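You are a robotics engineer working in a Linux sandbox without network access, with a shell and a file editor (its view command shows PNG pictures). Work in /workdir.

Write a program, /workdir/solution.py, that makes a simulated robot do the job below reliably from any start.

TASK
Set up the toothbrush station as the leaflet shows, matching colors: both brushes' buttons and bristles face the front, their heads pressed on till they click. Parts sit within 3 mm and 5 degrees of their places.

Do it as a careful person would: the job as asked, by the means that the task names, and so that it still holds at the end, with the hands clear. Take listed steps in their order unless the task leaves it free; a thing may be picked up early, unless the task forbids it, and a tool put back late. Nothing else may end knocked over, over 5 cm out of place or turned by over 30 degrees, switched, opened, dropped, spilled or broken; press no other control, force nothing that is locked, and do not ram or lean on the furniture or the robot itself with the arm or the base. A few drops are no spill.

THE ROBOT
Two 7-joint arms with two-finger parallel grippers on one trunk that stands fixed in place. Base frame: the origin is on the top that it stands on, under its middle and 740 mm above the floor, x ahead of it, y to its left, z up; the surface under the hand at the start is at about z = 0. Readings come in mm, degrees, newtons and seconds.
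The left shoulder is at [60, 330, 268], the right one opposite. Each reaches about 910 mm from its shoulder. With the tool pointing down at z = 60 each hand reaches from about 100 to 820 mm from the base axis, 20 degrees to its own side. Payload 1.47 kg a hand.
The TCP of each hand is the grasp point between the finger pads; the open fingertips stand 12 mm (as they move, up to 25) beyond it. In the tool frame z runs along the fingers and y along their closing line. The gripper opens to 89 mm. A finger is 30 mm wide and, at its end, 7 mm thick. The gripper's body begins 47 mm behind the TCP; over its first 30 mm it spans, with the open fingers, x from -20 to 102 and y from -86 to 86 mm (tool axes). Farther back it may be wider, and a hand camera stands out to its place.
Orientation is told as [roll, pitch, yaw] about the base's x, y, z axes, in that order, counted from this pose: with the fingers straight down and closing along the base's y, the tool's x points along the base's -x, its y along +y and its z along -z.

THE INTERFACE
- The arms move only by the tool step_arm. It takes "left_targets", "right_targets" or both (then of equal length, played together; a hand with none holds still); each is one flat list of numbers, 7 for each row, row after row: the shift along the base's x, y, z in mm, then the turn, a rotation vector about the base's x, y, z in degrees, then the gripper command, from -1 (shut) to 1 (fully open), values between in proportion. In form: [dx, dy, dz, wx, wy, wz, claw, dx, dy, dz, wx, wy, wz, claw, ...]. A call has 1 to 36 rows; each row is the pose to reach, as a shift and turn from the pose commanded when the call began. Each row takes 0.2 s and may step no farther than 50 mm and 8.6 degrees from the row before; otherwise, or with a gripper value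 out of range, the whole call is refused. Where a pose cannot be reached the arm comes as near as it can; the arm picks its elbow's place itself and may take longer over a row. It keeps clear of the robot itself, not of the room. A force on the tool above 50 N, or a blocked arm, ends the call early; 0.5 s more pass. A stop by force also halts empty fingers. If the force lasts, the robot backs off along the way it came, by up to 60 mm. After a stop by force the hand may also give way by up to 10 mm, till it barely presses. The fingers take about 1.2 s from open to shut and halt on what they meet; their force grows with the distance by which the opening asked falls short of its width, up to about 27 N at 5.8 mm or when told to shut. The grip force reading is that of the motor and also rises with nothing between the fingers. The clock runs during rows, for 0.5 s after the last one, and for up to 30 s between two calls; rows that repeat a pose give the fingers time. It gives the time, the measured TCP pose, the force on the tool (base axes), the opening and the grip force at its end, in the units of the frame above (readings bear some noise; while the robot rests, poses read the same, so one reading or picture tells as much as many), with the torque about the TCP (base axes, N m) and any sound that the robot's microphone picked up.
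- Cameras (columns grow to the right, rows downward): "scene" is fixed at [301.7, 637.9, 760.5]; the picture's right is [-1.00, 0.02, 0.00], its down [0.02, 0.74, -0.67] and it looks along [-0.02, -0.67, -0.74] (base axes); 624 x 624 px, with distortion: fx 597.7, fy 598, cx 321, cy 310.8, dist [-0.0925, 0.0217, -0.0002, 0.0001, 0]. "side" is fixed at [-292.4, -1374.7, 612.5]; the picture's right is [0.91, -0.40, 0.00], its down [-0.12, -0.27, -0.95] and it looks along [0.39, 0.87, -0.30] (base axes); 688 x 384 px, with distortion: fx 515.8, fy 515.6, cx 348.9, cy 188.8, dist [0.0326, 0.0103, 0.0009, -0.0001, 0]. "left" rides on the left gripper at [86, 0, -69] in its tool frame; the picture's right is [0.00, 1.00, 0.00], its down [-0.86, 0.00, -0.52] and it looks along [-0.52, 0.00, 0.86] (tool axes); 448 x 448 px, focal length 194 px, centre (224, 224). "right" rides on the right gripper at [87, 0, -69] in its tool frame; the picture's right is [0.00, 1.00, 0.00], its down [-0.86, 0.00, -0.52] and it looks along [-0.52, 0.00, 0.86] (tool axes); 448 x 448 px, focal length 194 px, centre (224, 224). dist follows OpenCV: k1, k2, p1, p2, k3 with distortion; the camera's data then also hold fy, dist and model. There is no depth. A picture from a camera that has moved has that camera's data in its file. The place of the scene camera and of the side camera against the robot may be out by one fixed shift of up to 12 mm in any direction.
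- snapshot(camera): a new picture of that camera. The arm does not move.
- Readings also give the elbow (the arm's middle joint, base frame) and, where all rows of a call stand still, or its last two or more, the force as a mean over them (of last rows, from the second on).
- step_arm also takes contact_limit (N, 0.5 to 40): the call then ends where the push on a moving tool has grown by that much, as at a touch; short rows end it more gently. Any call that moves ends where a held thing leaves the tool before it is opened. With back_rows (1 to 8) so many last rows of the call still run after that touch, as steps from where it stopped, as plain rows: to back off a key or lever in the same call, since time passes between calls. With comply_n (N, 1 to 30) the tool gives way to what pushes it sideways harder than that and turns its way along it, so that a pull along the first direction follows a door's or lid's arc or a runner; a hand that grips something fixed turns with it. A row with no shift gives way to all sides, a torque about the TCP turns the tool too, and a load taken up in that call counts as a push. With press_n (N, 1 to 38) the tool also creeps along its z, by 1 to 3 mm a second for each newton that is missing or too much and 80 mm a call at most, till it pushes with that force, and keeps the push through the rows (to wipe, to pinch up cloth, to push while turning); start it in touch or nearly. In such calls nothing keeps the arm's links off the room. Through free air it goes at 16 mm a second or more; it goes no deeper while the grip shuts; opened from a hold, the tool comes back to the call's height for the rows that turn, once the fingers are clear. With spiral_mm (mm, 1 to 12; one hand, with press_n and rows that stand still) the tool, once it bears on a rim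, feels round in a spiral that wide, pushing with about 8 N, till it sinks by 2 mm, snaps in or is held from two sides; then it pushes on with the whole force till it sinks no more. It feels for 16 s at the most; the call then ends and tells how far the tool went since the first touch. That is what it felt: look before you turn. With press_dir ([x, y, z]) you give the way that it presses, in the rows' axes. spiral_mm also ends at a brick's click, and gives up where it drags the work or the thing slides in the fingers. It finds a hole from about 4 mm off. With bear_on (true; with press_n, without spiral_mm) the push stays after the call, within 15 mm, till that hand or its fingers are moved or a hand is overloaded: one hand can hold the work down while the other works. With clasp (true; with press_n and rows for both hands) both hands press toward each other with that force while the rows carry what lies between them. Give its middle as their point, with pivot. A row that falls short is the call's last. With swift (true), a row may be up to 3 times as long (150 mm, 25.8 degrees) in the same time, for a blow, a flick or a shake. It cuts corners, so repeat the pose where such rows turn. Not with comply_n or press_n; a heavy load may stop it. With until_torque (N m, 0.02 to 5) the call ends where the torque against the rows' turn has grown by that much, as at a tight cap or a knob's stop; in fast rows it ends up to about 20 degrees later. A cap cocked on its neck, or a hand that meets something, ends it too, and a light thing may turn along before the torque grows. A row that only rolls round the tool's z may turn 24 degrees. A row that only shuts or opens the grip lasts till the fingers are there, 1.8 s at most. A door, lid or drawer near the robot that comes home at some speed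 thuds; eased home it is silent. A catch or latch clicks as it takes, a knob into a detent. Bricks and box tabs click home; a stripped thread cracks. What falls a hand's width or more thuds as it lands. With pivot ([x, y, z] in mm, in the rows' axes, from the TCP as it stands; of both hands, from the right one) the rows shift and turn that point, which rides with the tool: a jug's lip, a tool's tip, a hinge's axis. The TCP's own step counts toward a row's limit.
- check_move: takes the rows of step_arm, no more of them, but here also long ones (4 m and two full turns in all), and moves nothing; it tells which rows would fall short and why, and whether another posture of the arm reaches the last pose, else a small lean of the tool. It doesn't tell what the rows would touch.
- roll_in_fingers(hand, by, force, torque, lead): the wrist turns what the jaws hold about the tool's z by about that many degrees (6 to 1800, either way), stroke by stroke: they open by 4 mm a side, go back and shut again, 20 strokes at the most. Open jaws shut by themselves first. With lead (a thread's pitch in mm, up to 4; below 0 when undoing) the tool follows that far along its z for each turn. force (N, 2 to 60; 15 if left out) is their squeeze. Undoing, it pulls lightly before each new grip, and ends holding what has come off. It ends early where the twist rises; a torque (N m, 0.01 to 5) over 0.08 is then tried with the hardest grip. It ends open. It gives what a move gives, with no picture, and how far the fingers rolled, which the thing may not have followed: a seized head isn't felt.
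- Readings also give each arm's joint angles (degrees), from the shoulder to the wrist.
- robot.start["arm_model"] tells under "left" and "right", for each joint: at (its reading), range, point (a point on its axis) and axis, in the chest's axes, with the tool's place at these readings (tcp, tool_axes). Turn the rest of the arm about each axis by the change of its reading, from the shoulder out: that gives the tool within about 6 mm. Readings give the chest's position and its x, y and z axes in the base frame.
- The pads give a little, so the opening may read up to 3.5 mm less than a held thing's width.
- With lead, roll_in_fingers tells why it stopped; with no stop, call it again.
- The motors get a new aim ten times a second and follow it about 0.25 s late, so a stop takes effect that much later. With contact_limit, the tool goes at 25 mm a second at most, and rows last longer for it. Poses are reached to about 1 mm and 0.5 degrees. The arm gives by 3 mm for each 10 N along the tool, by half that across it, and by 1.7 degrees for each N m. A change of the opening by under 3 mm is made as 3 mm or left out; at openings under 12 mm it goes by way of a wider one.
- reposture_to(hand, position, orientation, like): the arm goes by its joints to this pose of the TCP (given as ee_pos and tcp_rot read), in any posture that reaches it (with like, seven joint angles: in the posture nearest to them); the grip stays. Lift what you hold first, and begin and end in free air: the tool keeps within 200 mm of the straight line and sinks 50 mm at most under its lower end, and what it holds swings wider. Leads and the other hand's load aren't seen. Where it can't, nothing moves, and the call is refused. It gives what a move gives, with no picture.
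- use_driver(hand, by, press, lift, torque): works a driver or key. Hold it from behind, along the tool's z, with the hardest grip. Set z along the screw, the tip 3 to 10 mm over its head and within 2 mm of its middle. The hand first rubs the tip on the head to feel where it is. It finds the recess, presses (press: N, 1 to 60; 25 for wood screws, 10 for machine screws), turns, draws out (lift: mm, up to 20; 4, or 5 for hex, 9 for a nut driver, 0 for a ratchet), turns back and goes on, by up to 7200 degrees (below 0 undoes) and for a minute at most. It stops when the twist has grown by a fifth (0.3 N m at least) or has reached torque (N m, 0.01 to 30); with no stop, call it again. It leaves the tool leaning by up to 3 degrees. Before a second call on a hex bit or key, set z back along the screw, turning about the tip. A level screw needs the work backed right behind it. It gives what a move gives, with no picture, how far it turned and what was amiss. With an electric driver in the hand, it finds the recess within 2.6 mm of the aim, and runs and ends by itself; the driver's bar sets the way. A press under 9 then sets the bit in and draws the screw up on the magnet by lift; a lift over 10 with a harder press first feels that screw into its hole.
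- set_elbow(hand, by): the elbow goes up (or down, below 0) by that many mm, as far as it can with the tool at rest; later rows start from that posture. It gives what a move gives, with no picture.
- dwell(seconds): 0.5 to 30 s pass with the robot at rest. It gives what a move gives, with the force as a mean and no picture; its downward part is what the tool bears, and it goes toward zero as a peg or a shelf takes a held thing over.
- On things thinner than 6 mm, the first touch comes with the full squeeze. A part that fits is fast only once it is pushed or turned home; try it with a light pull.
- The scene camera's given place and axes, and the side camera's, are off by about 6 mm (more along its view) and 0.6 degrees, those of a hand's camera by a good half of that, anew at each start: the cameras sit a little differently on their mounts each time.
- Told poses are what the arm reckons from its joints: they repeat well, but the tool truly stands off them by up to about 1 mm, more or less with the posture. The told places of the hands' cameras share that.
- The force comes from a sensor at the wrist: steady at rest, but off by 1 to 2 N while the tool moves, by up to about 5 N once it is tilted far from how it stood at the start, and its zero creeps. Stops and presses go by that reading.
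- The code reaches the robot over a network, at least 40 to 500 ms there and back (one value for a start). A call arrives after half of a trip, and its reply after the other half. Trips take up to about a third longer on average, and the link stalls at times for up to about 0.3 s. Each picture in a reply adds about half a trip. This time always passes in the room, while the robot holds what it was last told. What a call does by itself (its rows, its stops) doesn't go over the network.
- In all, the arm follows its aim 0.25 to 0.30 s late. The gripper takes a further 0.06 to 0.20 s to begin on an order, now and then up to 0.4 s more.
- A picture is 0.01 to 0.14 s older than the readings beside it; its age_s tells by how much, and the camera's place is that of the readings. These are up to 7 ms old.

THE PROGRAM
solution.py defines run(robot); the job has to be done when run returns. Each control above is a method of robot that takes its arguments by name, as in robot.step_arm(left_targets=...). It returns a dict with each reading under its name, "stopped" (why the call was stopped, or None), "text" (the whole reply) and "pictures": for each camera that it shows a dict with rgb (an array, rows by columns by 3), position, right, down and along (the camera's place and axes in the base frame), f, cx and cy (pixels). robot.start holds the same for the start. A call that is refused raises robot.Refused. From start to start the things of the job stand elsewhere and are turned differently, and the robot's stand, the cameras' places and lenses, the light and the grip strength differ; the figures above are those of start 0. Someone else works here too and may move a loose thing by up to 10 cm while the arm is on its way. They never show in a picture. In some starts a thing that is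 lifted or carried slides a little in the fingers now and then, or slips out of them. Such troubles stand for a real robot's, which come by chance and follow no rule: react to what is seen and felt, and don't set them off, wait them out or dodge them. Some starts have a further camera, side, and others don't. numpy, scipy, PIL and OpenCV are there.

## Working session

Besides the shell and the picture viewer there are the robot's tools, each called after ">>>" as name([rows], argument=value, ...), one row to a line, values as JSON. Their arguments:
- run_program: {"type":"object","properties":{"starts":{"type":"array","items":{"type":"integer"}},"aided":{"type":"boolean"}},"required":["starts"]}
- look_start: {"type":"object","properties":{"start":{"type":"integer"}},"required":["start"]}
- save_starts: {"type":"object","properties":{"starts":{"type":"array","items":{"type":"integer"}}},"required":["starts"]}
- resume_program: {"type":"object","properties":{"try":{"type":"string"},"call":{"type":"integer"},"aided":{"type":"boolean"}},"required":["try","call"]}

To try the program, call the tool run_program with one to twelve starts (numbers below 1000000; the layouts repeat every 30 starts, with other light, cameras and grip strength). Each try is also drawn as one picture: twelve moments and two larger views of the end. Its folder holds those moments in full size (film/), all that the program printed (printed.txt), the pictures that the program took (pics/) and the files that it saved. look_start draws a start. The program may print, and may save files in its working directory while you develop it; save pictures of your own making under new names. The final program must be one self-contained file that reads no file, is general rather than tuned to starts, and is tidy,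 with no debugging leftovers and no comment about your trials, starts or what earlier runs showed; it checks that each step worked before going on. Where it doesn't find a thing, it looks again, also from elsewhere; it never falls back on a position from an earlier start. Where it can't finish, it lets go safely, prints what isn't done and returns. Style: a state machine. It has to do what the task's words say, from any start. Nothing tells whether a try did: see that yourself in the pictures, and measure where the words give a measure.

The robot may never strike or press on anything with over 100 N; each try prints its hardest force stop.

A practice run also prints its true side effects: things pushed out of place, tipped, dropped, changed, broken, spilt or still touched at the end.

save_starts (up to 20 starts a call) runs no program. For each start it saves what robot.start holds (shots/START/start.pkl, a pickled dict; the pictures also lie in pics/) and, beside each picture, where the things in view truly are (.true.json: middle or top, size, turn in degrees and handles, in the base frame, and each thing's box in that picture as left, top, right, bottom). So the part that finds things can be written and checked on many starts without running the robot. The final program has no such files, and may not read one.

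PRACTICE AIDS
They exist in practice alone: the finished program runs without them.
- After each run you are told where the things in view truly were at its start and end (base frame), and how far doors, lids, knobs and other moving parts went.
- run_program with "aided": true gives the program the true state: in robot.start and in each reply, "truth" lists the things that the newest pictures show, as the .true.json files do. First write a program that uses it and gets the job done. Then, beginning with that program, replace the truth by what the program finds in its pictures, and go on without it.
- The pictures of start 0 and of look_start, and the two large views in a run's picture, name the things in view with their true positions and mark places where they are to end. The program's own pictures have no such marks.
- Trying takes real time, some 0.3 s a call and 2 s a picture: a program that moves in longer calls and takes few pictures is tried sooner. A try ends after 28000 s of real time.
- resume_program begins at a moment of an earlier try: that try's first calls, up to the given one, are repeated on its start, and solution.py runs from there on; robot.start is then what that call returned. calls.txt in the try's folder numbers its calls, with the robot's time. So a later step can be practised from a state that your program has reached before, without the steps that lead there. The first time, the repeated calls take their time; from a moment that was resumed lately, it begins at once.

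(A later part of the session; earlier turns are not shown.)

```bash
cd /workdir; cat src/g_job.py; cat dev/rec.py
```

```text
# ---------------------------------------------------------------------- the job

TOUCH = 6
PRESSES = (16, 24, 32)
TRIES_A_PART = 12

# Where a hand stands to look the board over, from the base and toward its own side: x, y, z, yaw, pitch.
OUTLOOKS = ((-100, 250, 260, 15, 0), (-160, 110, 235, 5, -25), (-40, 60, 235, 90, 0), (-60, 190, 240, 170, 0))
# Where it stands to look round one place.
CLOSE_LOOKS = ((-40, 0, 225, 20, 0), (0, -40, 225, 90, 0), (40, 0, 225, 170, 0))
# Where a part that meets its seat's rim is tried next, in mm along and across the line of sight.
HOPS = 1.8 * np.array([(0, 0), (0, 0), (1, 0), (-1, 0), (0.5, 0.9), (-0.5, -0.9), (0.5, -0.9), (-0.5, 0.9), (2, 0),
                       (-2, 0), (0, 0), (1.5, 0.9), (-1.5, -0.9), (1.5, -0.9), (-1.5, 0.9), (3, 0), (-3, 0)])


class Job:
    """The state machine. Each state is a method that gives the next state, or None at the end."""

    def __init__(self, robot):
        self.robot, readings = robot, dict(robot.start)
        self.arms = [Arm(robot, readings, "right", -1), Arm(robot, readings, "left", 1)]
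        self.scene = Scene()
        self.planner = Planner(self.scene, self.arms, self.make_way)
        self.views = [self.view(arm, robot.start["pictures"][arm.name]) for arm in self.arms]
        self.plan, self.pickup, self.ending, self.surveyed = None, 0, False, False
        self.tries, self.searches, self.setbacks = Counter(), Counter(), Counter()

    def run(self):
        state = self.find_station
        while state:
            try:
                state = state()
            except (Halted, self.robot.Refused):
                state = self.recover

    # ------------------------------------------------------------------ what the states share

    @property
    def held(self):
        return next((part for part in self.scene.parts if part.holder), None)

    def view(self, arm, picture):
        return View(arm.camera, picture, arm.tool, [(gripper(round(each.gap)), each.tool) for each in self.arms])

    def look(self, arm):
        reply = self.robot.snapshot(camera=arm.name)
        arm.readings.update(reply)
        return self.view(arm, reply["pictures"][arm.name])

    def park(self, arm):
        rest = tool_pose((330, 470 * arm.side, 380), 50 * arm.side)
        if distance(arm.aim, rest) > 10:
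            arm.move(self.planner.route(arm, rest, CRUISE, 45))

    def make_way(self, arm):
        self.park(next(other for other in self.arms if other is not arm))

    def go(self, arm, goal, lowest=CRUISE, stride=45):
        """Brings a hand to a pose, with the other arm out of its way."""
        self.make_way(arm)
        arm.move(self.planner.route(arm, goal, lowest, stride), stride)
        arm.lift_elbow()

    def views_round(self, arm, centre, outlooks):
        """Pictures from those of these places round a centre that the arm reaches."""
        for x, y, z, yaw, pitch in outlooks:
            tool = tool_pose((centre[0] + x, centre[1] + y * arm.side, z), yaw * arm.side, pitch)
            tool = self.planner.clear_above(arm, tool)
            if tool is not None:
                self.go(arm, tool)
                yield self.look(arm)

    def goal(self):
        """The plan's goal; a seat is taken from where it was seen last."""
        return self.planner.seat_goals(self.plan.part)[0] if self.plan.goal.length else self.plan.goal

    def tool_at(self, out):
        """The tool's pose with the held part so far out from its goal."""
        goal = self.goal()
        return pose(-goal.way * out) @ goal.pose @ spin(Z, self.plan.spin) @ inverse(self.plan.part.pose)

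    def still_out(self):
        return float((self.tool_at(0) - self.plan.arm.tool)[:3, 3] @ self.goal().way)

    def has_slipped(self):
        return self.plan.arm.gap < min(self.plan.hold.width / 2, 9)

    def let_go(self, opening):
        """Opens the fingers, leaves the part where they held it, and draws the hand back."""
        arm, part = self.plan.arm, self.plan.part
        if part.holder:
            part.pose, part.holder, part.pivot = arm.tool @ part.pose, None, part.middle
        arm.set_opening(opening)
        arm.move([backed(arm.aim, 15), backed(arm.aim, 72)], 25)

    # ------------------------------------------------------------------ finding things

    def find_station(self):
        """Finds the board and the base in the first pictures, or else in further ones from high up."""
        scene = self.scene
        for arm in (*self.arms, None):
            scene.find_board(self.views)
            if scene.board.pose is not None and any(scene.locate(scene.base, views, square(scene.board.centre, BOARD_HALF))
                                                    for views in (self.views, *([view] for view in self.views))):
                scene.calibrate(self.views, [scene.board, scene.base], (10, 6, 3, 1.5))
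                return self.survey
            if arm:
                arm.move([tool_pose((300, 170 * arm.side, 380))])
                self.views.append(self.look(arm))
        return self.finish

    def survey(self):
        """Looks the board over with each hand, learns how the cameras sit, and finds the parts."""
        scene = self.scene
        for arm in self.arms:
            self.views += self.views_round(arm, scene.base.centre, OUTLOOKS)
        scene.find_board(self.views)
        scene.calibrate(self.views, [scene.base], (10, 6, 3, 1.5))
        for part in scene.missing():
            scene.locate(part, self.views, square(scene.board.centre, BOARD_HALF + (70, 30)))
        scene.calibrate(self.views, scene.known(scene.board), (2.5, 1.5))
        self.surveyed = True
        return self.choose

    def find(self):
        """Looks for a missing thing: round where it was seen last, then all over the board."""
        scene = self.scene
        thing = min(scene.missing(), key=lambda t: self.searches[t])
        arms, views = [self.held.holder] if self.held else self.arms, []
        self.searches[thing] += 1
        if thing in scene.last_seen and self.searches[thing] == 1:
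            centre = scene.last_seen[thing][:3, 3]
            arm = min(arms, key=lambda a: a.strain(tool_pose((*centre[:2], CRUISE), 90 * a.side)))
            views, area = list(self.views_round(arm, centre, CLOSE_LOOKS)), square(centre, 200)
        else:
            centre = scene.board.centre + (40 - 45 * self.searches[thing] % 90, 0, 0)
            views = [view for arm in arms for view in self.views_round(arm, centre, OUTLOOKS)]
            area = square(scene.board.centre, BOARD_HALF + (130, 130))
        for view in views:
            scene.notice_moves(view)
        for lost in scene.missing():
            if views and scene.locate(lost, views, area):
                self.searches[lost] = 0
        if not self.held:
            return self.choose
        if thing.pose is None:
            return self.find if self.searches[thing] < 3 else self.finish
        return self.replan

    # ------------------------------------------------------------------ one part

    def choose(self):
        """Plans for the first part in the leaflet's order that is not in its place."""
        scene = self.scene
        part = next((part for part in scene.parts if not part.placed), None)
        if self.ending:
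            return self.finish
        needed = [thing for thing in scene.missing() if thing in (part, scene.base)]
        if any(self.searches[thing] < (4 if thing in needed else 2) for thing in scene.missing()):
            return self.find
        if part is None:
            return self.inspect
        self.tries[part] += 1
        self.setbacks.clear()
        if needed or self.tries[part] > TRIES_A_PART:
            return self.finish
        self.plan = self.planner.next_step(part)
        if self.plan:
            return self.approach
        self.tries[part] += 4
        scene.forget(part)
        return self.find

    def approach(self):
        """Looks at the part from close by, as it may have been moved."""
        arm, part, scene = self.plan.arm, self.plan.part, self.scene
        arm.opening, before = self.plan.opening, part.pose
        self.go(arm, backed(part.pose @ self.plan.grip, look_distance(part, self.plan.grip, arm.opening)))
        view = self.look(arm)
        if not scene.confirm(part, view, LEVEL):
            scene.relocate(part, view)
            return self.choose
        if scene.notice_moves(view, part) or distance(before, part.pose) > 5 or angle_between(before, part.pose) > 12:
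            return self.choose
        return self.grasp

    def grasp(self):
        """Feels its way down to the part, shuts the fingers and checks their gap."""
        plan, arm, part = self.plan, self.plan.arm, self.plan.part
        tool, engaged = part.pose @ plan.grip, self.scene.is_engaged(part)
        arm.move([backed(tool, bite(part, plan.grip, plan.opening) + out) for out in (35, 10)], 25)
        arm.push([tool], TOUCH)
        held = inverse(arm.tool) @ part.pose
        if distance(arm.tool, tool) < 3:
            arm.set_opening(0)
        if not plan.hold.width - 4 < arm.gap < plan.hold.width + 3.5:
            self.planner.failures[part, arm, plan.hold] += 4
            self.scene.forget(part)
            self.let_go(plan.opening)
            return self.choose
        part.pose, part.holder, part.pivot = pose(-Y * apply(held, plan.hold.at)[1]) @ held, arm, np.array(plan.hold.at, float)
        self.pickup = arm.aim[2, 3]
        return self.insert if engaged and plan.goal.length else self.carry

    def carry(self):
        """Lifts the part clear and brings it before its goal."""
        lowest, self.pickup = self.pickup + 35, 0
        self.go(self.plan.arm, raised(self.tool_at(self.goal().hover), 20 * (1 + self.goal().way[2])), lowest, 30)
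        return self.lose if self.has_slipped() else self.align

    def align(self):
        """Measures the part in the fingers and its goal in one picture."""
        plan, scene = self.plan, self.scene
        view = self.look(plan.arm)
        if self.has_slipped():
            return self.lose
        if not scene.follow_base(view) or scene.notice_moves(view, scene.base):
            return self.replan
        if not scene.measure_held(plan.part, view):
            return self.put_down if plan.goal.length else self.insert
        grip = inverse(plan.part.pose)
        return self.replan if distance(grip, plan.grip) > 6 or angle_between(grip, plan.grip) > 5 else self.insert

    def replan(self):
        """Plans anew for the held part, after it has slid or something has moved."""
        plan, scene = self.plan, self.scene
        self.setbacks["replan"] += 1
        if scene.base.pose is None:
            return self.find
        if not plan.goal.length or self.setbacks["replan"] > 5 or plan.part.seat.on.pose is None:
            return self.put_down
        held = plan._replace(grip=inverse(plan.part.pose))
        self.plan = self.planner.plan(plan.part, self.planner.seat_goals(plan.part), 90, held) or plan
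        return self.put_down if self.plan is plan else self.carry

    def put_down(self):
        """Plans to set the held part down at a free place, to be taken afresh."""
        plan, part = self.plan, self.plan.part
        self.setbacks["put down"] += 1
        held = plan._replace(grip=inverse(part.pose))
        for turn in (SAME, spin(Y, 90)) if self.setbacks["put down"] < 4 else ():
            self.plan = self.planner.plan(part, self.planner.free_goals(part, plan.arm.tool[:3, 3], turn), 120, held)
            if self.plan:
                return self.carry
        self.plan = plan
        return self.finish

    def insert(self):
        """Feels the part into its seat, or down onto the board."""
        plan, arm, goal = self.plan, self.plan.arm, self.goal()
        sight = unit(np.cross(goal.way, np.cross(arm.tool[:3, :3] @ (-0.5, 0, 0.87), goal.way)))
        hop = pose(HOPS[self.setbacks["rim"]] @ (sight, np.cross(goal.way, sight)) * bool(goal.length))
        end = plan.short or -5
        reply = arm.push([hop @ self.tool_at(max(self.still_out(), end + 7)), hop @ self.tool_at(end)], TOUCH)
        if not reply["stopped"] and not plan.short:
            reply = arm.push([hop @ self.tool_at(-20)], TOUCH)
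        plan.part.clicked |= plan.part.clicks and has_clicked(reply)
        if self.has_slipped():
            return self.lose
        if goal.length and self.still_out() > (goal.length - 3.5 if goal.way[2] < -0.9 else 3):
            return self.back_off
        return self.press if goal.length and plan.part.clicks else self.release

    def back_off(self):
        """The part has met its seat's rim: that tells how far it hangs out, and it is tried a little aside."""
        arm, part, goal = self.plan.arm, self.plan.part, self.goal()
        early = self.still_out() - goal.length
        if 2 < early < 15:
            part.pose = inverse(arm.tool) @ pose(goal.way * early) @ arm.tool @ part.pose
        self.setbacks["rim"] += 1
        spent = self.setbacks["rim"] == len(HOPS)
        afresh = spent or early >= 15 or not HOPS[self.setbacks["rim"]].any()
        arm.move([pose(-goal.way * max(5, (goal.hover - self.still_out()) * afresh)) @ arm.aim], 20)
        if spent:
            self.setbacks["rim"] = 0
            return self.put_down
        return self.align if afresh else self.insert

    def press(self):
        """Presses a head on, harder each time, till it clicks."""
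        arm, part = self.plan.arm, self.plan.part
        for limit in PRESSES:
            if not part.clicked:
                deeper = max(self.still_out(), 0) + 0.3 * limit + 2.5
                part.clicked = has_clicked(arm.push([pose(self.goal().way * deeper) @ arm.aim], limit))
        return self.release

    def release(self):
        plan, goal = self.plan, self.goal()
        self.let_go(plan.release)
        rest = self.scene.seat_pose(plan.part) if goal.length else goal.pose
        shift = (rest - plan.part.pose)[:3, 3]
        plan.part.pose = pose(shift * np.maximum(abs(goal.way), Z).round()) @ plan.part.pose
        return self.verify

    def verify(self):
        """Looks whether the part has stayed where it was put, and is in its place."""
        part, scene = self.plan.part, self.scene
        view = self.look(self.plan.arm)
        steady = scene.follow_base(view)
        if not steady or not scene.confirm(part, view, SEATED if self.plan.goal.length else LEVEL):
            scene.forget(part)
        else:
            part.placed = scene.is_in_place(part, min(1.5, 0.5 * (self.tries[part] - 1)))
        scene.notice_moves(view, part)
        return self.choose

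    def lose(self):
        """The part has left the fingers."""
        arm, part = self.plan.arm, self.plan.part
        part.pose, arm.opening = arm.tool @ part.pose, self.plan.release
        self.scene.forget(part)
        arm.set_opening(arm.opening)
        return self.choose

    # ------------------------------------------------------------------ trouble, and the end

    def recover(self):
        """A move was stopped, fell short or was refused."""
        self.tries["halts"] += 1
        if self.held and self.has_slipped():
            return self.lose
        if self.tries["halts"] > 15:
            return self.give_up
        if self.held:
            self.setbacks["halt"] += 1
            return self.carry if self.setbacks["halt"] == 1 else self.put_down
        if self.plan:
            self.planner.failures[self.plan.part, self.plan.arm, self.plan.hold] += 8
        return self.choose if self.surveyed else self.find_station

    def give_up(self):
        """Sets down what is held before it ends."""
        first, self.ending = not self.ending, True
        return self.put_down if first and self.held else self.finish

    def inspect(self):
        """A last look at the whole station from the front."""
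        scene, arm = self.scene, self.plan.arm
        for view in self.views_round(arm, scene.base.centre, [(-170, 0, 250, 10, -25)]):
            if scene.follow_base(view):
                scene.notice_moves(view, scene.base)
        self.tries["inspections"] += 1
        done = all(part.placed for part in scene.parts)
        return self.finish if done or self.tries["inspections"] > 3 else self.choose

    def finish(self):
        """Lowers and lets go of what is still held, takes the hands away and tells what is not done."""
        for step in (self.lower, *(partial(self.park, arm) for arm in self.arms)):
            with suppress(Halted, self.robot.Refused):
                step()
        left = [part.name for part in self.scene.parts if not part.placed]
        print("Not in place: " + ", ".join(left) if left else "The toothbrush station is set up.")

    def lower(self):
        if self.held:
            arm = self.held.holder
            for _ in range(4):
                if arm.push([raised(arm.aim, -90)], TOUCH)["stopped"]:
                    break
            self.let_go(self.plan.release)


def has_clicked(reply):
    return bool(re.search("snap|click", str(reply.get("heard"))))


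def run(robot):
    Job(robot).run()


# ====================================================================== development recorder (not in the final file)
import pickle, time, traceback
np.set_printoptions(precision=1, suppress=True, linewidth=220)
TN={'board':'toothbrush board','base':'toothbrush station base','drawer':'drip drawer','sand timer':'sand timer','cover':'brush head cover','cup':'upturned gargle cup','blue handle':'blue toothbrush handle','pink handle':'pink toothbrush handle',**{c+' head':c+' brush head' for c in('green','yellow','blue','pink')}}
class Tape:
    def __init__(s,robot):
        s.r=robot; s.Refused=robot.Refused; s.truth={}; s.t=0; s.state=''; s.job=None
        s.start=dict(robot.start); s.start['pictures']={k:v for k,v in robot.start['pictures'].items() if k in('left','right')}
        s.calls=[('start',{},s.start,'',None)]; s.see(s.start)
    def see(s,r):
        s.truth.update({t['name']:t for t in r.get('truth') or []}); s.t=r.get('time_s',s.t)
    def __getattr__(s,name):
        def call(**kw):
            try: r=getattr(s.r,name)(**kw)
            except s.Refused as e:
                print('      REFUSED',name,e); s.calls.append((name,kw,None,s.state,None)); raise
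            sc=s.job.scene; belief={t.name:(None if t.pose is None else t.pose.copy(),t.holder and t.holder.name,t.placed) for t in [sc.board,sc.base]+sc.parts} if name=='snapshot' else None
            s.calls.append((name,kw,r,s.state,belief)); s.see(r); n=len(s.calls)-1
            if name=='step_arm':
                h='left' if 'left_targets' in kw else 'right'; arm=next(a for a in s.job.arms if a.name==h)
                miss=np.array(r[h+'_ee_pos'])-arm.aim[:3,3]-kw[h+'_targets'][-7:-4]
                print(f'      #{n} {h[0]} rows {len(kw[h+"_targets"])//7} lim {kw.get("contact_limit")} at',r[h+'_ee_pos'],r[h+'_tcp_rot'],'miss',miss,'F',r[h+'_contact_force'],'gap',r[h+'_finger_gap'],'elb',round(r[h+'_elbow'][2]),'J7',round(r[h+'_joint angles'][6]),(r['stopped'] or '')[:90].replace("the force on the tool changed by as much as was asked; the comman","touch"),r.get('heard',''))
            elif name=='check_move':
                if 'every row' not in r['text']: print(f'      #{n} check',r['text'][:300].replace('\n',' | '))
            elif name!='snapshot': print(f'      #{n}',name,kw)
            else: print(f'      #{n} picture {kw["camera"]}', 'readings' if 'left_ee_pos' in r else '')
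            return r
        return call
    def err(s,th):
        t=s.truth.get(TN[th.name])
        if th.pose is None: return th.name+' MISSING'
        p=th.holder.tool@th.pose if th.holder else th.pose; c=apply(p,th.middle)
        if t is None: return f'{th.name} at {c} yaw {lean_and_yaw(p)[1]:.0f} lean {lean(p):.0f}'
        return f"{th.name} err {c-t['centre']}"+(f" yaw {nearest_turn(lean_and_yaw(p)[1]-t['yaw']-90):.1f}" if th.faced else '')+f" lean {lean(p):.1f}/{t.get('tilt')}"
def run(robot):
    tape=Tape(robot); job=tape.job=Job(tape); sc=job.scene; T0=time.time(); notes=[]
    def wrap(name):
        f=getattr(job,name)
        def g():
            tape.state=name; t0=time.process_time(); p0=job.plan; del notes[:]
            try: return f()
            finally:
                p=job.plan; x=''
                if name in('choose','replan','put_down') and p and p is not p0 and p.part.pose is not None:
                    t=p.arm.aim if p.part.holder else p.part.pose@p.grip; e=p.goal.pose@spin(Z,p.spin)@p.grip
                    x=f'{p.part.name} {p.arm.name} hold z{p.hold.at[2]} pick {np.r_[p.arm.posture(t)[0][:2],p.arm.posture(t)[1:]]} place {np.r_[p.arm.posture(e)[0][:2],p.arm.posture(e)[1:]]} open {p.opening} rel {p.release} short {p.short} {"SEAT" if p.goal.length else "ASIDE"}'
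                elif name in('find_station','survey','find','inspect'):
                    x=''.join('\n        '+tape.err(t) for t in [sc.board,sc.base]+sc.parts*(name!='find_station'))+'\n        mounts '+str([np.round(a.camera.mount,2).tolist() for a in job.arms])
                elif p and name in('approach','align','verify','insert','press','grasp'):
                    x=tape.err(p.part)+' | '+tape.err(sc.base)
                    if name=='align' and p.part.holder: d=p.part.pose@p.grip; x+=f' | in hand {apply(p.part.pose,p.part.pivot)-apply(inverse(p.grip),p.part.pivot)} {turn_between(SAME,d)}'
                    if name in('insert','press') and p.part.holder: x+=f' | out {job.still_out():.1f}'
                    if name=='verify' and p.part.pose is not None and sc.base.pose is not None: x+=f' | off {np.array(sc.offset(p.part,p.part.pose))} placed {p.part.placed}'
                if notes and name!='survey': x+='\n        fits '+' '.join(notes)
                print(f'{tape.t:5.0f} {time.time()-T0:5.0f} {name.upper():9s} {time.process_time()-t0:.1f}s',x)
        return g
    for n in 'find_station survey find choose approach grasp carry align replan put_down insert back_off press release verify lose recover give_up inspect finish'.split():
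        if hasattr(job,n): setattr(job,n,wrap(n))
    refine,forget=sc.refine,sc.forget
    def refine2(thing,*a,**k):
        m=refine(thing,*a,**k); notes.append(f'{thing.name}:{m.share:.2f}/{m.length:.0f}'); return m
    def forget2(thing): print('      FORGET',thing.name); forget(thing)
    sc.refine,sc.forget=refine2,forget2
    try: job.run()
    except Exception: print(traceback.format_exc())
    finally: pickle.dump(tape.calls,open('tape.pkl','wb'))
```

```bash
cd /workdir; grep -v 'picture' runs/017_start9/printed.txt | grep -v 'lim None' | cut -c1-230 | sed -n '/blue handle/,$p' | tail -n 125
```

```text
  244   516 VERIFY    0.2s yellow head err [ 0.8 -0.3  0.3] yaw 0.4 lean 0.8/0 | base err [ 0.5 -0.1  0.2] yaw -0.1 lean 0.1/0 | off [0.1 0.7 0.7 0.5] placed True
        fits base:0.85/1050 yellow head:0.83/141 yellow head:0.93/150
  244   517 CHOOSE    0.3s cover right hold z104 pick [  0.1  -0.1  -0.3  23.8 397.1] place [ -0.1   0.   -0.1  42.4 406.3] open 33.5 rel 31.5 short 0 SEAT
  248   522 APPROACH  0.1s cover err [ 1.4 -1.  -1.3] lean 0.1/0 | base err [ 0.5 -0.1  0.2] yaw -0.1 lean 0.1/0
        fits cover:0.54/340
      #132 r rows 6 lim 6 at [480.7, -147.0, 131.7] [0.2, 0.0, -0.4] miss [ 0.3  0.1 -0. ] F [-0.2, 0.0, 0.5] gap 33.2 elb 555 J7 -158  
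  253   528 GRASP     0.0s cover err [ 1.5 -0.1 -1.3] lean 0.1/0 | base err [ 0.5 -0.1  0.2] yaw -0.1 lean 0.1/0
  257   533 CARRY     0.1s 
  257   534 ALIGN     0.3s cover err [-0.1 -1.8 -1.6] lean 0.3/0 | base err [ 0.5 -0.1  0.2] yaw -0.1 lean 0.1/0 | in hand [ 2.3 -1.6  0.7] [ 0.2 -0.2  0.1]
        fits base:0.72/805 cover:0.61/391 cover:0.39/288 cover:0.23/281
      #136 r rows 25 lim 6 at [401.1, -20.9, 157.4] [-0.1, 0.1, -0.1] miss [ 0.2 -0.6  3.3] F [-0.9, -0.6, 1.5] gap 17.6 elb 558 J7 -138 stopped in row 25 (right hand): the force on the tool changed by as much as was asked; the 
  264   541 INSERT    0.0s cover err [-0.2 -1.8 -1.3] lean 0.3/1 | base err [ 0.5 -0.1  0.2] yaw -0.1 lean 0.1/0 | out -1.7
  266   544 RELEASE   0.0s 
  266   545 VERIFY    0.2s cover err [ 0.  -0.9  0. ] lean 0.1/0 | base err [ 0.5 -0.1  0.2] yaw -0.1 lean 0.1/0 | off [-0.4  0.6  0.1  0. ] placed True
        fits base:0.73/777 cover:0.61/342
  271   550 CHOOSE    0.9s cup left hold z68 pick [-10.2  17.4  30.   14.3 184.2] place [-10.1  17.4  29.9  46.5 371.2] open 69.5 rel 67.5 short 0 SEAT
  275   554 APPROACH  0.1s cup err [1.  1.  0.8] lean 0.2/0 | base err [ 0.5 -0.1  0.2] yaw -0.1 lean 0.1/0
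        fits cup:0.87/185
      #145 l rows 10 lim 6 at [218.5, 351.6, 86.1] [0.0, 20.3, 30.1] miss [-0.5 -0.3 -0.1] F [0.2, 0.1, -0.5] gap 69.3 elb 526 J7 -152  
  281   561 GRASP     0.0s cup err [1.2 1.  0.9] lean 0.2/0 | base err [ 0.5 -0.1  0.2] yaw -0.1 lean 0.1/0
  284   566 CARRY     0.0s 
  284   567 ALIGN     0.2s cup err [0.2 0.1 1.1] lean 1.0/0 | base err [ 0.5 -0.1  0.2] yaw -0.1 lean 0.1/0 | in hand [-0.1  0.2 -0.6] [-0.3  0.8  0.1]
        fits base:0.90/731 cup:0.93/223 cup:0.55/233 cup:0.35/283
      #149 l rows 12 lim 6 at [401.3, 164.1, 112.7] [-0.2, 19.3, 30.0] miss [-0.1  0.7  5.7] F [-0.1, 1.0, 0.7] gap 53.5 elb 559 J7 -143 stopped in row 12 (left hand): the force on the tool changed by as much as was asked; the  
  288   571 INSERT    0.0s cup err [ 0.6 -0.3  0.7] lean 0.1/0 | base err [ 0.5 -0.1  0.2] yaw -0.1 lean 0.1/0 | out 0.7
  290   574 RELEASE   0.0s 
  290   575 VERIFY    0.2s cup err [0.5 0.2 0.3] lean 0.5/0 | base err [ 0.5 -0.1  0.2] yaw -0.1 lean 0.1/0 | off [0.2 0.5 0.4 0. ] placed True
        fits base:0.87/729 cup:0.93/185
  290   576 CHOOSE    0.1s pink handle left hold z128 pick [ -0.1   0.1   4.3  14.8 325.5] place [ -0.1   0.   29.9  71.9 387.9] open 40.4 rel 38.4 short 0 SEAT
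  294   579 APPROACH  0.1s pink handle err [0.4 0.5 0.9] yaw -2.1 lean 0.1/0 | base err [ 0.5 -0.1  0.2] yaw -0.1 lean 0.1/0
        fits pink handle:0.78/220 pink handle:0.81/224
      #157 l rows 15 lim 6 at [429.2, 260.4, 149.0] [-0.1, 0.0, 2.8] miss [ 0.5 -0.  -0.3] F [-0.3, 0.3, 0.0] gap 40.7 elb 565 J7 -162  
  300   586 GRASP     0.0s pink handle err [0.2 0.4 0.7] yaw -2.1 lean 0.2/0 | base err [ 0.5 -0.1  0.2] yaw -0.1 lean 0.1/0
  304   592 CARRY     0.1s 
  304   593 ALIGN     0.3s pink handle err [-0.  -0.8  0.4] yaw -0.4 lean 0.3/0 | base err [ 0.5 -0.1  0.2] yaw -0.1 lean 0.1/0 | in hand [ 0.2 -0.6 -0.5] [-0.1  0.1 -1.8]
        fits base:0.80/412 pink handle:0.93/343 pink handle:0.93/343 pink handle:0.91/347
      #161 l rows 15 lim 6 at [381.0, 40.2, 175.3] [-0.2, -0.1, 28.1] miss [ 0.5 -0.6  5.6] F [-0.3, 0.2, 2.1] gap 24.4 elb 564 J7 -110 stopped in row 15 (left hand): the force on the tool changed by as much as was asked; the  
  309   599 INSERT    0.0s pink handle err [ 0.9 -0.5  1.4] yaw -0.1 lean 0.1/1 | base err [ 0.5 -0.1  0.2] yaw -0.1 lean 0.1/0 | out 0.6
  311   602 RELEASE   0.0s 
  311   602 VERIFY    0.2s pink handle err [-0.5 -0.4  0.9] yaw 1.0 lean 0.5/0 | base err [ 0.5 -0.1  0.2] yaw -0.1 lean 0.1/0 | off [0.1 1.3 0.4 1.1] placed True
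        fits base:0.84/399 pink handle:0.87/225 pink handle:0.87/219
  311   603 CHOOSE    0.1s blue handle left hold z128 pick [ -0.   -0.   49.   47.2 319.1] place [ -0.1   0.   29.9  65.4 353.7] open 40.4 rel 38.4 short 0 SEAT
  315   606 APPROACH  0.1s blue handle err [ 0.1  0.2 -0.1] yaw -0.4 lean 0.0/0 | base err [ 0.5 -0.1  0.2] yaw -0.1 lean 0.1/0
        fits blue handle:0.82/224 blue handle:0.79/224
      #169 l rows 15 lim 6 at [428.6, 340.5, 148.2] [0.2, -0.3, 49.5] miss [ 0.2  0.3 -0.1] F [-0.2, 0.2, -0.1] gap 41.6 elb 564 J7 -127  
  321   612 GRASP     0.0s blue handle err [-0.   0.2 -0.2] yaw -0.4 lean 0.0/0 | base err [ 0.5 -0.1  0.2] yaw -0.1 lean 0.1/0
  326   618 CARRY     0.1s 
  326   619 ALIGN     0.3s blue handle err [ 0.5 -0.5  0.4] yaw 0.6 lean 0.4/0 | base err [ 0.5 -0.1  0.2] yaw -0.1 lean 0.1/0 | in hand [-0.5 -0.2 -1. ] [-0.   0.6 -0.6]
        fits base:0.83/433 blue handle:0.94/337 blue handle:0.94/338 blue handle:0.94/337
      #173 l rows 15 lim 6 at [380.5, 100.1, 174.6] [0.0, -0.4, 29.3] miss [0.4 0.  5.5] F [-0.2, 0.5, 0.3] gap 24.4 elb 566 J7 -115 stopped in row 15 (left hand): the force on the tool changed by as much as was asked; the  
  330   625 INSERT    0.0s blue handle err [0.7 0.2 1.2] yaw -0.1 lean 0.2/0 | base err [ 0.5 -0.1  0.2] yaw -0.1 lean 0.1/0 | out 0.5
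  333   629 RELEASE   0.0s 
  333   630 VERIFY    0.2s blue handle err [-0.2 -0.3  0.7] yaw -0.3 lean 0.3/0 | base err [ 0.5 -0.1  0.2] yaw -0.1 lean 0.1/0 | off [0.  0.9 0.2 0.3] placed True
        fits base:0.82/409 blue handle:0.90/217 blue handle:0.92/224
  336   633 CHOOSE    0.1s blue head right hold z70 pick [ -0.1   0.1 -20.1  50.9 191.5] place [ -0.1   0.   -0.1  53.5 521.7] open 26.7 rel 24.7 short 0 SEAT
  340   637 APPROACH  0.1s blue head err [ 0.9 -0.7 -1.2] yaw 1.1 lean 0.1/0 | base err [ 0.5 -0.1  0.2] yaw -0.1 lean 0.1/0
        fits blue head:0.83/114 blue head:0.82/114
      #182 r rows 8 lim 6 at [278.8, -200.0, 89.9] [-0.1, 0.0, -18.9] miss [ 0.   0.3 -0.1] F [-0.3, 0.1, 0.1] gap 26.9 elb 547 J7 -125  
  345   642 GRASP     0.0s blue head err [ 1.  -0.4 -2.2] yaw 1.2 lean 0.1/0 | base err [ 0.5 -0.1  0.2] yaw -0.1 lean 0.1/0
  351   650 CARRY     0.2s 
  351   651 ALIGN     0.2s blue head err [ 0.6 -1.5 -1.3] yaw 3.3 lean 0.5/0 | base err [ 0.5 -0.1  0.2] yaw -0.1 lean 0.1/0 | in hand [ 0.7 -1.2 -0.4] [ 0.3 -0.1 -2.2]
        fits base:0.81/311 blue head:0.70/179 blue head:0.59/200 blue head:0.34/65
      #186 r rows 14 lim 6 at [381.1, 101.5, 271.5] [0.4, 0.1, -2.3] miss [ 0.9  0.7 13.1] F [0.1, -0.3, -1.3] gap 11.1 elb 544 J7 -124 stopped in row 13 (right hand): the force on the tool changed by as much as was asked; the 
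  354   657 INSERT    0.0s blue head err [ 1.4 -1.5 -1.3] yaw 2.9 lean 0.1/0 | base err [ 0.5 -0.1  0.2] yaw -0.1 lean 0.1/0 | out 8.1
      #187 r rows 4 lim 16 at [381.6, 102.2, 265.8] [0.7, -0.3, -2.3] miss [1.4 1.4 9.7] F [-1.0, -1.6, 11.4] gap 11.1 elb 545 J7 -124  
      #188 r rows 4 lim 24 at [382.9, 103.2, 261.1] [1.0, -0.5, -2.3] miss [1.3 1.  7.4] F [-1.3, -2.4, 21.0] gap 11.1 elb 544 J7 -124  snap
  357   664 PRESS     0.0s blue head err [ 0.6 -1.4 -1.7] yaw 2.9 lean 0.9/0 | base err [ 0.5 -0.1  0.2] yaw -0.1 lean 0.1/0 | out -2.3
  360   668 RELEASE   0.0s 
  360   668 RECOVER   0.0s 
  364   673 CHOOSE    0.1s blue head left hold z70 pick [  0.7  -0.7  -0.1  35.7 398.3] place [ -0.1   0.   -0.1  35.6 399.7] open 26.7 rel 24.7 short 0 SEAT
  368   677 APPROACH  0.1s blue head err [ 0.8 -0.5 -1.4] yaw -1.2 lean 0.8/0 | base err [ 0.5 -0.1  0.2] yaw -0.1 lean 0.1/0
        fits blue head:0.82/101 blue head:0.82/101
      #196 l rows 8 lim 6 at [380.3, 99.4, 261.1] [0.7, -0.4, -4.4] miss [-0.2 -0.4 -0.6] F [-0.1, 0.4, -0.1] gap 26.5 elb 564 J7 -147  
  373   683 GRASP     0.0s blue head err [ 0.7  0.1 -0.2] yaw -1.2 lean 0.8/0 | base err [ 0.5 -0.1  0.2] yaw -0.1 lean 0.1/0
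      #198 l rows 3 lim 6 at [379.8, 99.3, 262.3] [0.2, 0.0, -0.6] miss [ 0.5 -0.4  4.1] F [-0.1, 0.4, 0.0] gap 11.1 elb 564 J7 -144 stopped in row 3 (left hand): the force on the tool changed by as much as was asked; the c 
  375   687 INSERT    0.0s blue head err [ 0.9 -0.5 -0.2] yaw -1.4 lean 0.2/0 | base err [ 0.5 -0.1  0.2] yaw -0.1 lean 0.1/0 | out -0.9
  375   687 PRESS     0.0s blue head err [ 0.9 -0.5 -0.2] yaw -1.4 lean 0.2/0 | base err [ 0.5 -0.1  0.2] yaw -0.1 lean 0.1/0 | out -0.9
  378   690 RELEASE   0.0s 
  378   690 VERIFY    0.2s blue head err [-0.3  0.3  0.6] yaw 0.3 lean 0.6/0 | base err [ 0.5 -0.1  0.2] yaw -0.1 lean 0.1/0 | off [0.  0.7 0.6 1.3] placed True
        fits base:0.72/299 blue head:0.79/106 blue head:0.83/102
  381   694 CHOOSE    0.1s pink head right hold z70 pick [ -0.1   0.   24.7  -1.1 259.2] place [ -0.1   0.   -0.1  49.3 480.6] open 26.7 rel 24.7 short 0 SEAT
  385   698 APPROACH  0.1s pink head err [ 1.3  0.1 -1. ] yaw -0.1 lean 0.1/0 | base err [ 0.5 -0.1  0.2] yaw -0.1 lean 0.1/0
        fits pink head:0.90/113 pink head:0.90/113
      #207 r rows 8 lim 6 at [359.0, -200.4, 90.0] [0.2, 0.0, 24.7] miss [-0.1 -0.3 -0.1] F [-0.3, -0.3, 0.7] gap 24.8 elb 562 J7 -172  
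  390   704 GRASP     0.0s pink head err [ 1.2 -0.1 -2.1] yaw -0.1 lean 0.1/0 | base err [ 0.5 -0.1  0.2] yaw -0.1 lean 0.1/0
  396   711 CARRY     0.1s 
  396   712 ALIGN     0.3s pink head err [ 1.5 -1.7 -1.9] yaw 2.6 lean 0.8/1 | base err [ 0.5 -0.1  0.2] yaw -0.1 lean 0.1/0 | in hand [-0.1 -0.9  0. ] [ 0.5 -0.5 -2.9]
        fits base:0.68/320 pink head:0.66/179 pink head:0.60/173 pink head:0.40/218
      #211 r rows 14 lim 6 at [380.4, 41.0, 266.8] [0.4, 0.4, -2.8] miss [0.6 0.  7.9] F [-0.1, -0.5, 0.2] gap 10.7 elb 558 J7 -129 stopped in row 14 (right hand): the force on the tool changed by as much as was asked; the 
  399   719 INSERT    0.0s pink head err [ 1.5 -1.8 -1.4] yaw 3.1 lean 0.1/0 | base err [ 0.5 -0.1  0.2] yaw -0.1 lean 0.1/0 | out 2.9
      #212 r rows 3 lim 16 at [381.1, 41.7, 265.7] [0.8, 0.1, -2.8] miss [1.3 0.7 9.1] F [-0.6, -1.4, 11.8] gap 10.7 elb 559 J7 -129  
      #213 r rows 3 lim 24 at [382.0, 42.8, 261.3] [1.0, -0.1, -2.8] miss [0.9 1.1 7.1] F [-1.7, -2.7, 22.5] gap 10.7 elb 558 J7 -129  snap
  402   724 PRESS     0.0s pink head err [ 1.5 -0.6 -1.9] yaw 3.1 lean 0.8/1 | base err [ 0.5 -0.1  0.2] yaw -0.1 lean 0.1/0 | out -2.6
  405   728 RELEASE   0.0s 
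  405   728 RECOVER   0.0s 
  409   732 CHOOSE    0.1s pink head left hold z70 pick [  0.5  -0.6   0.1  42.3 428.9] place [ -0.1   0.   -0.1  42.  430.3] open 26.7 rel 24.7 short 0 SEAT
  413   736 APPROACH  0.1s pink head err [ 1.3 -0.3 -1.8] yaw -0.7 lean 0.6/0 | base err [ 0.5 -0.1  0.2] yaw -0.1 lean 0.1/0
        fits pink head:0.88/99 pink head:0.88/98
      #221 l rows 8 lim 6 at [380.5, 40.0, 261.7] [0.5, -0.2, -3.6] miss [-0.5 -0.2  0.3] F [-0.2, 0.3, -0.3] gap 24.8 elb 566 J7 -141  
  418   741 GRASP     0.0s pink head err [ 1.3 -0.6 -1.9] yaw -2.2 lean 0.6/0 | base err [ 0.5 -0.1  0.2] yaw -0.1 lean 0.1/0
      #223 l rows 4 lim 6 at [379.0, 39.7, 261.3] [0.0, 0.0, 0.0] miss [-0.4 -0.5  2.1] F [0.1, 0.7, 2.4] gap 11.1 elb 566 J7 -138  
      #224 l rows 4 lim 6 at [379.2, 40.0, 261.5] [-0.1, 0.0, 0.0] miss [-0.2 -0.1 17.3] F [0.3, 0.2, 0.8] gap 11.1 elb 566 J7 -138 stopped in row 3 (left hand): the force on the tool changed by as much as was asked; the c 
  420   747 INSERT    0.0s pink head err [ 0.9 -0.1 -2. ] yaw -2.1 lean 0.3/0 | base err [ 0.5 -0.1  0.2] yaw -0.1 lean 0.1/0 | out -2.7
  420   747 PRESS     0.0s pink head err [ 0.9 -0.1 -2. ] yaw -2.1 lean 0.3/0 | base err [ 0.5 -0.1  0.2] yaw -0.1 lean 0.1/0 | out -2.7
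  423   750 RELEASE   0.0s 
  423   751 VERIFY    0.2s pink head err [-0.1 -0.1  0.8] yaw -0.3 lean 0.6/0 | base err [ 0.5 -0.1  0.2] yaw -0.1 lean 0.1/0 | off [0.1 0.3 0.6 1.8] placed True
        fits base:0.67/302 pink head:0.86/112 pink head:0.86/108
  423   751 CHOOSE    0.0s 
  425   754 INSPECT   0.1s 
        board err [ 0.3  0.8 -7.3] yaw 0.1 lean 0.1/0
        base err [ 0.5 -0.1  0.2] yaw -0.1 lean 0.1/0
        drawer err [ 1.2 -1.1 -0.4] yaw -0.4 lean 0.2/0
        sand timer err [ 0.9 -0.6 -0.1] lean 0.2/0
        green head err [ 0.5 -0.9  0.2] yaw 0.7 lean 0.1/0
        yellow head err [ 0.8 -0.3  0.3] yaw 0.4 lean 0.8/0
        cover err [ 0.  -0.9  0. ] lean 0.1/0
        cup err [0.5 0.2 0.3] lean 0.5/0
        pink handle err [-0.3  0.  -0.2] yaw -4.1 lean 0.2/0
        blue handle err [-0.6 -0.3  0.8] yaw -5.0 lean 0.3/0
        blue head err [-0.3  0.3  0.6] yaw 0.3 lean 0.6/0
        pink head err [-0.1 -0.1  0.8] yaw -0.3 lean 0.6/0
        mounts [[-2.94, -0.58, 11.62, -0.33, -0.01, -0.02], [0.72, -0.06, 2.88, -0.11, 0.28, -0.02]]
        fits base:0.89/323
The toothbrush station is set up.
  429   758 FINISH    0.0s 
```

```bash
cd /workdir; grep -n -E '#(18[3-9]|19[0-2]|21[2-7]) ' runs/017_start9/printed.txt | cut -c1-260; cat dev/show.py; cat dev/tp.py
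```

```text
371:      #183 r rows 1 lim None at [278.8, -200.0, 89.9] [-0.1, 0.0, -18.8] miss [ 0.   0.3 -0.1] F [-0.3, 0.0, 0.2] gap 11.1 elb 547 J7 -125  
373:      #184 r rows 25 lim None at [380.3, 101.1, 307.5] [-0.2, 0.1, 0.1] miss [-0.1 -0.2 -0.1] F [-0.2, -0.3, 0.0] gap 11.1 elb 544 J7 -126  
375:      #185 picture right 
378:      #186 r rows 14 lim 6 at [381.1, 101.5, 271.5] [0.4, 0.1, -2.3] miss [ 0.9  0.7 13.1] F [0.1, -0.3, -1.3] gap 11.1 elb 544 J7 -124 stopped in row 13 (right hand): the force on the tool changed by as much as was asked; the 
380:      #187 r rows 4 lim 16 at [381.6, 102.2, 265.8] [0.7, -0.3, -2.3] miss [1.4 1.4 9.7] F [-1.0, -1.6, 11.4] gap 11.1 elb 545 J7 -124  
381:      #188 r rows 4 lim 24 at [382.9, 103.2, 261.1] [1.0, -0.5, -2.3] miss [1.3 1.  7.4] F [-1.3, -2.4, 21.0] gap 11.1 elb 544 J7 -124  snap
383:      #189 r rows 1 lim None at [383.0, 102.8, 261.2] [0.8, -0.4, -2.4] miss [1.4 0.6 7.5] F [-0.1, 0.0, 0.2] gap 25.2 elb 544 J7 -124  
384:      #190 r rows 5 lim None at [380.4, 100.3, 317.1] [0.2, -0.1, -2.3] miss [-0.8 -1.  -8.6] F [0.0, 0.2, 0.0] gap 25.2 elb 545 J7 -124  
387:      #191 r rows 18 lim None at [329.6, -470.7, 379.7] [0.0, 0.3, -49.9] miss [-0.4 -0.7 -0.3] F [-0.1, -0.1, 0.5] gap 25.2 elb 522 J7 -136  
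423:      #212 r rows 3 lim 16 at [381.1, 41.7, 265.7] [0.8, 0.1, -2.8] miss [1.3 0.7 9.1] F [-0.6, -1.4, 11.8] gap 10.7 elb 559 J7 -129  
424:      #213 r rows 3 lim 24 at [382.0, 42.8, 261.3] [1.0, -0.1, -2.8] miss [0.9 1.1 7.1] F [-1.7, -2.7, 22.5] gap 10.7 elb 558 J7 -129  snap
426:      #214 r rows 1 lim None at [381.9, 42.7, 261.3] [0.8, 0.0, -2.9] miss [0.8 1.  7.1] F [-0.3, -0.3, 0.2] gap 24.8 elb 558 J7 -129  
427:      #215 r rows 5 lim None at [380.2, 39.3, 318.0] [0.6, 0.6, -2.9] miss [-1.  -1.4 -8.2] F [0.1, -0.2, -0.1] gap 24.8 elb 559 J7 -129  
430:      #216 r rows 17 lim None at [329.7, -469.8, 379.1] [-0.5, 0.0, -50.0] miss [-0.3  0.2 -0.9] F [0.1, 0.1, 0.2] gap 24.8 elb 511 J7 -130  
"""python show.py RUN n1 n2 ... : pictures of a tape with the beliefs that followed drawn in"""
from tp import *
import re
def mounts(run,cams):
    m=[eval(l.split('mounts')[1]) for l in open(f'/workdir/runs/{run}/printed.txt') if l.strip().startswith('mounts')]
    cams['right'].mount,cams['left'].mount=map(np.array,m[min(1,len(m)-1)])
class Hand:
    def __init__(s,n): s.name=n
def scene_of(belief):
    sc=Scene()
    for t in [sc.board,sc.base]+sc.parts:
        t.pose,h,t.placed=belief[t.name]; t.holder=h and Hand(h)
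        if h: t.pivot=np.array(t.holds[0].at,float)
    return sc
if __name__=='__main__':
    run=sys.argv[1]; S,cams=shots(run); mounts(run,cams); ims=[]; raw='raw' in sys.argv; sca=next((float(a[1:]) for a in sys.argv if a[0]=='x'),2)
    for s in S:
        if str(s.n) in sys.argv[2:]:
            sc=scene_of(s.belief)
            im=overlay(s.view,sc.known(),s=2) if not raw else np.ascontiguousarray(cv2.resize(s.view.rgb[::-1,::-1,::-1].astype(np.uint8),None,fx=2,fy=2,interpolation=cv2.INTER_CUBIC))
            im=cv2.resize(im,None,fx=sca/2,fy=sca/2,interpolation=cv2.INTER_AREA); cv2.putText(im,f'{s.n} {s.hand} {s.state}',(5,20),0,.6,(0,0,255),2); ims.append(im)
    sheet(ims,min(len(ims),max(1,int(2000/448/sca))))
"""replay helpers for recorded tapes"""
from dv import *
import glob
def tape(run):
    return pickle.load(open(glob.glob(f'/workdir/runs/{run}/**/tape.pkl',recursive=True)[0],'rb'))
class Shot: pass
def shots(run,cams=None):
    """each picture of a tape: .n .hand .view .state .belief .truth .rd"""
    cams=cams or {h:Camera() for h in('left','right')}; rd={}; truth={}; out=[]
    for n,(name,kw,r,state,belief) in enumerate(tape(run)):
        if not r: continue
        rd.update(r); truth.update({t['name']:t for t in r.get('truth') or []})
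        if name in('start','snapshot'):
            for h in ('right','left') if name=='start' else [kw['camera']]:
                s=Shot(); s.n=n; s.hand=h; s.view=mkview(cams,h,r['pictures'][h],rd); s.state=state; s.belief=belief; s.truth=dict(truth); s.rd=dict(rd); out.append(s)
    return out,cams
def report(sc,L,things=None):
    for t in things or [sc.board,sc.base]+sc.parts:
        print('  ',t.name,None if t.pose is None else err(t,L))
```

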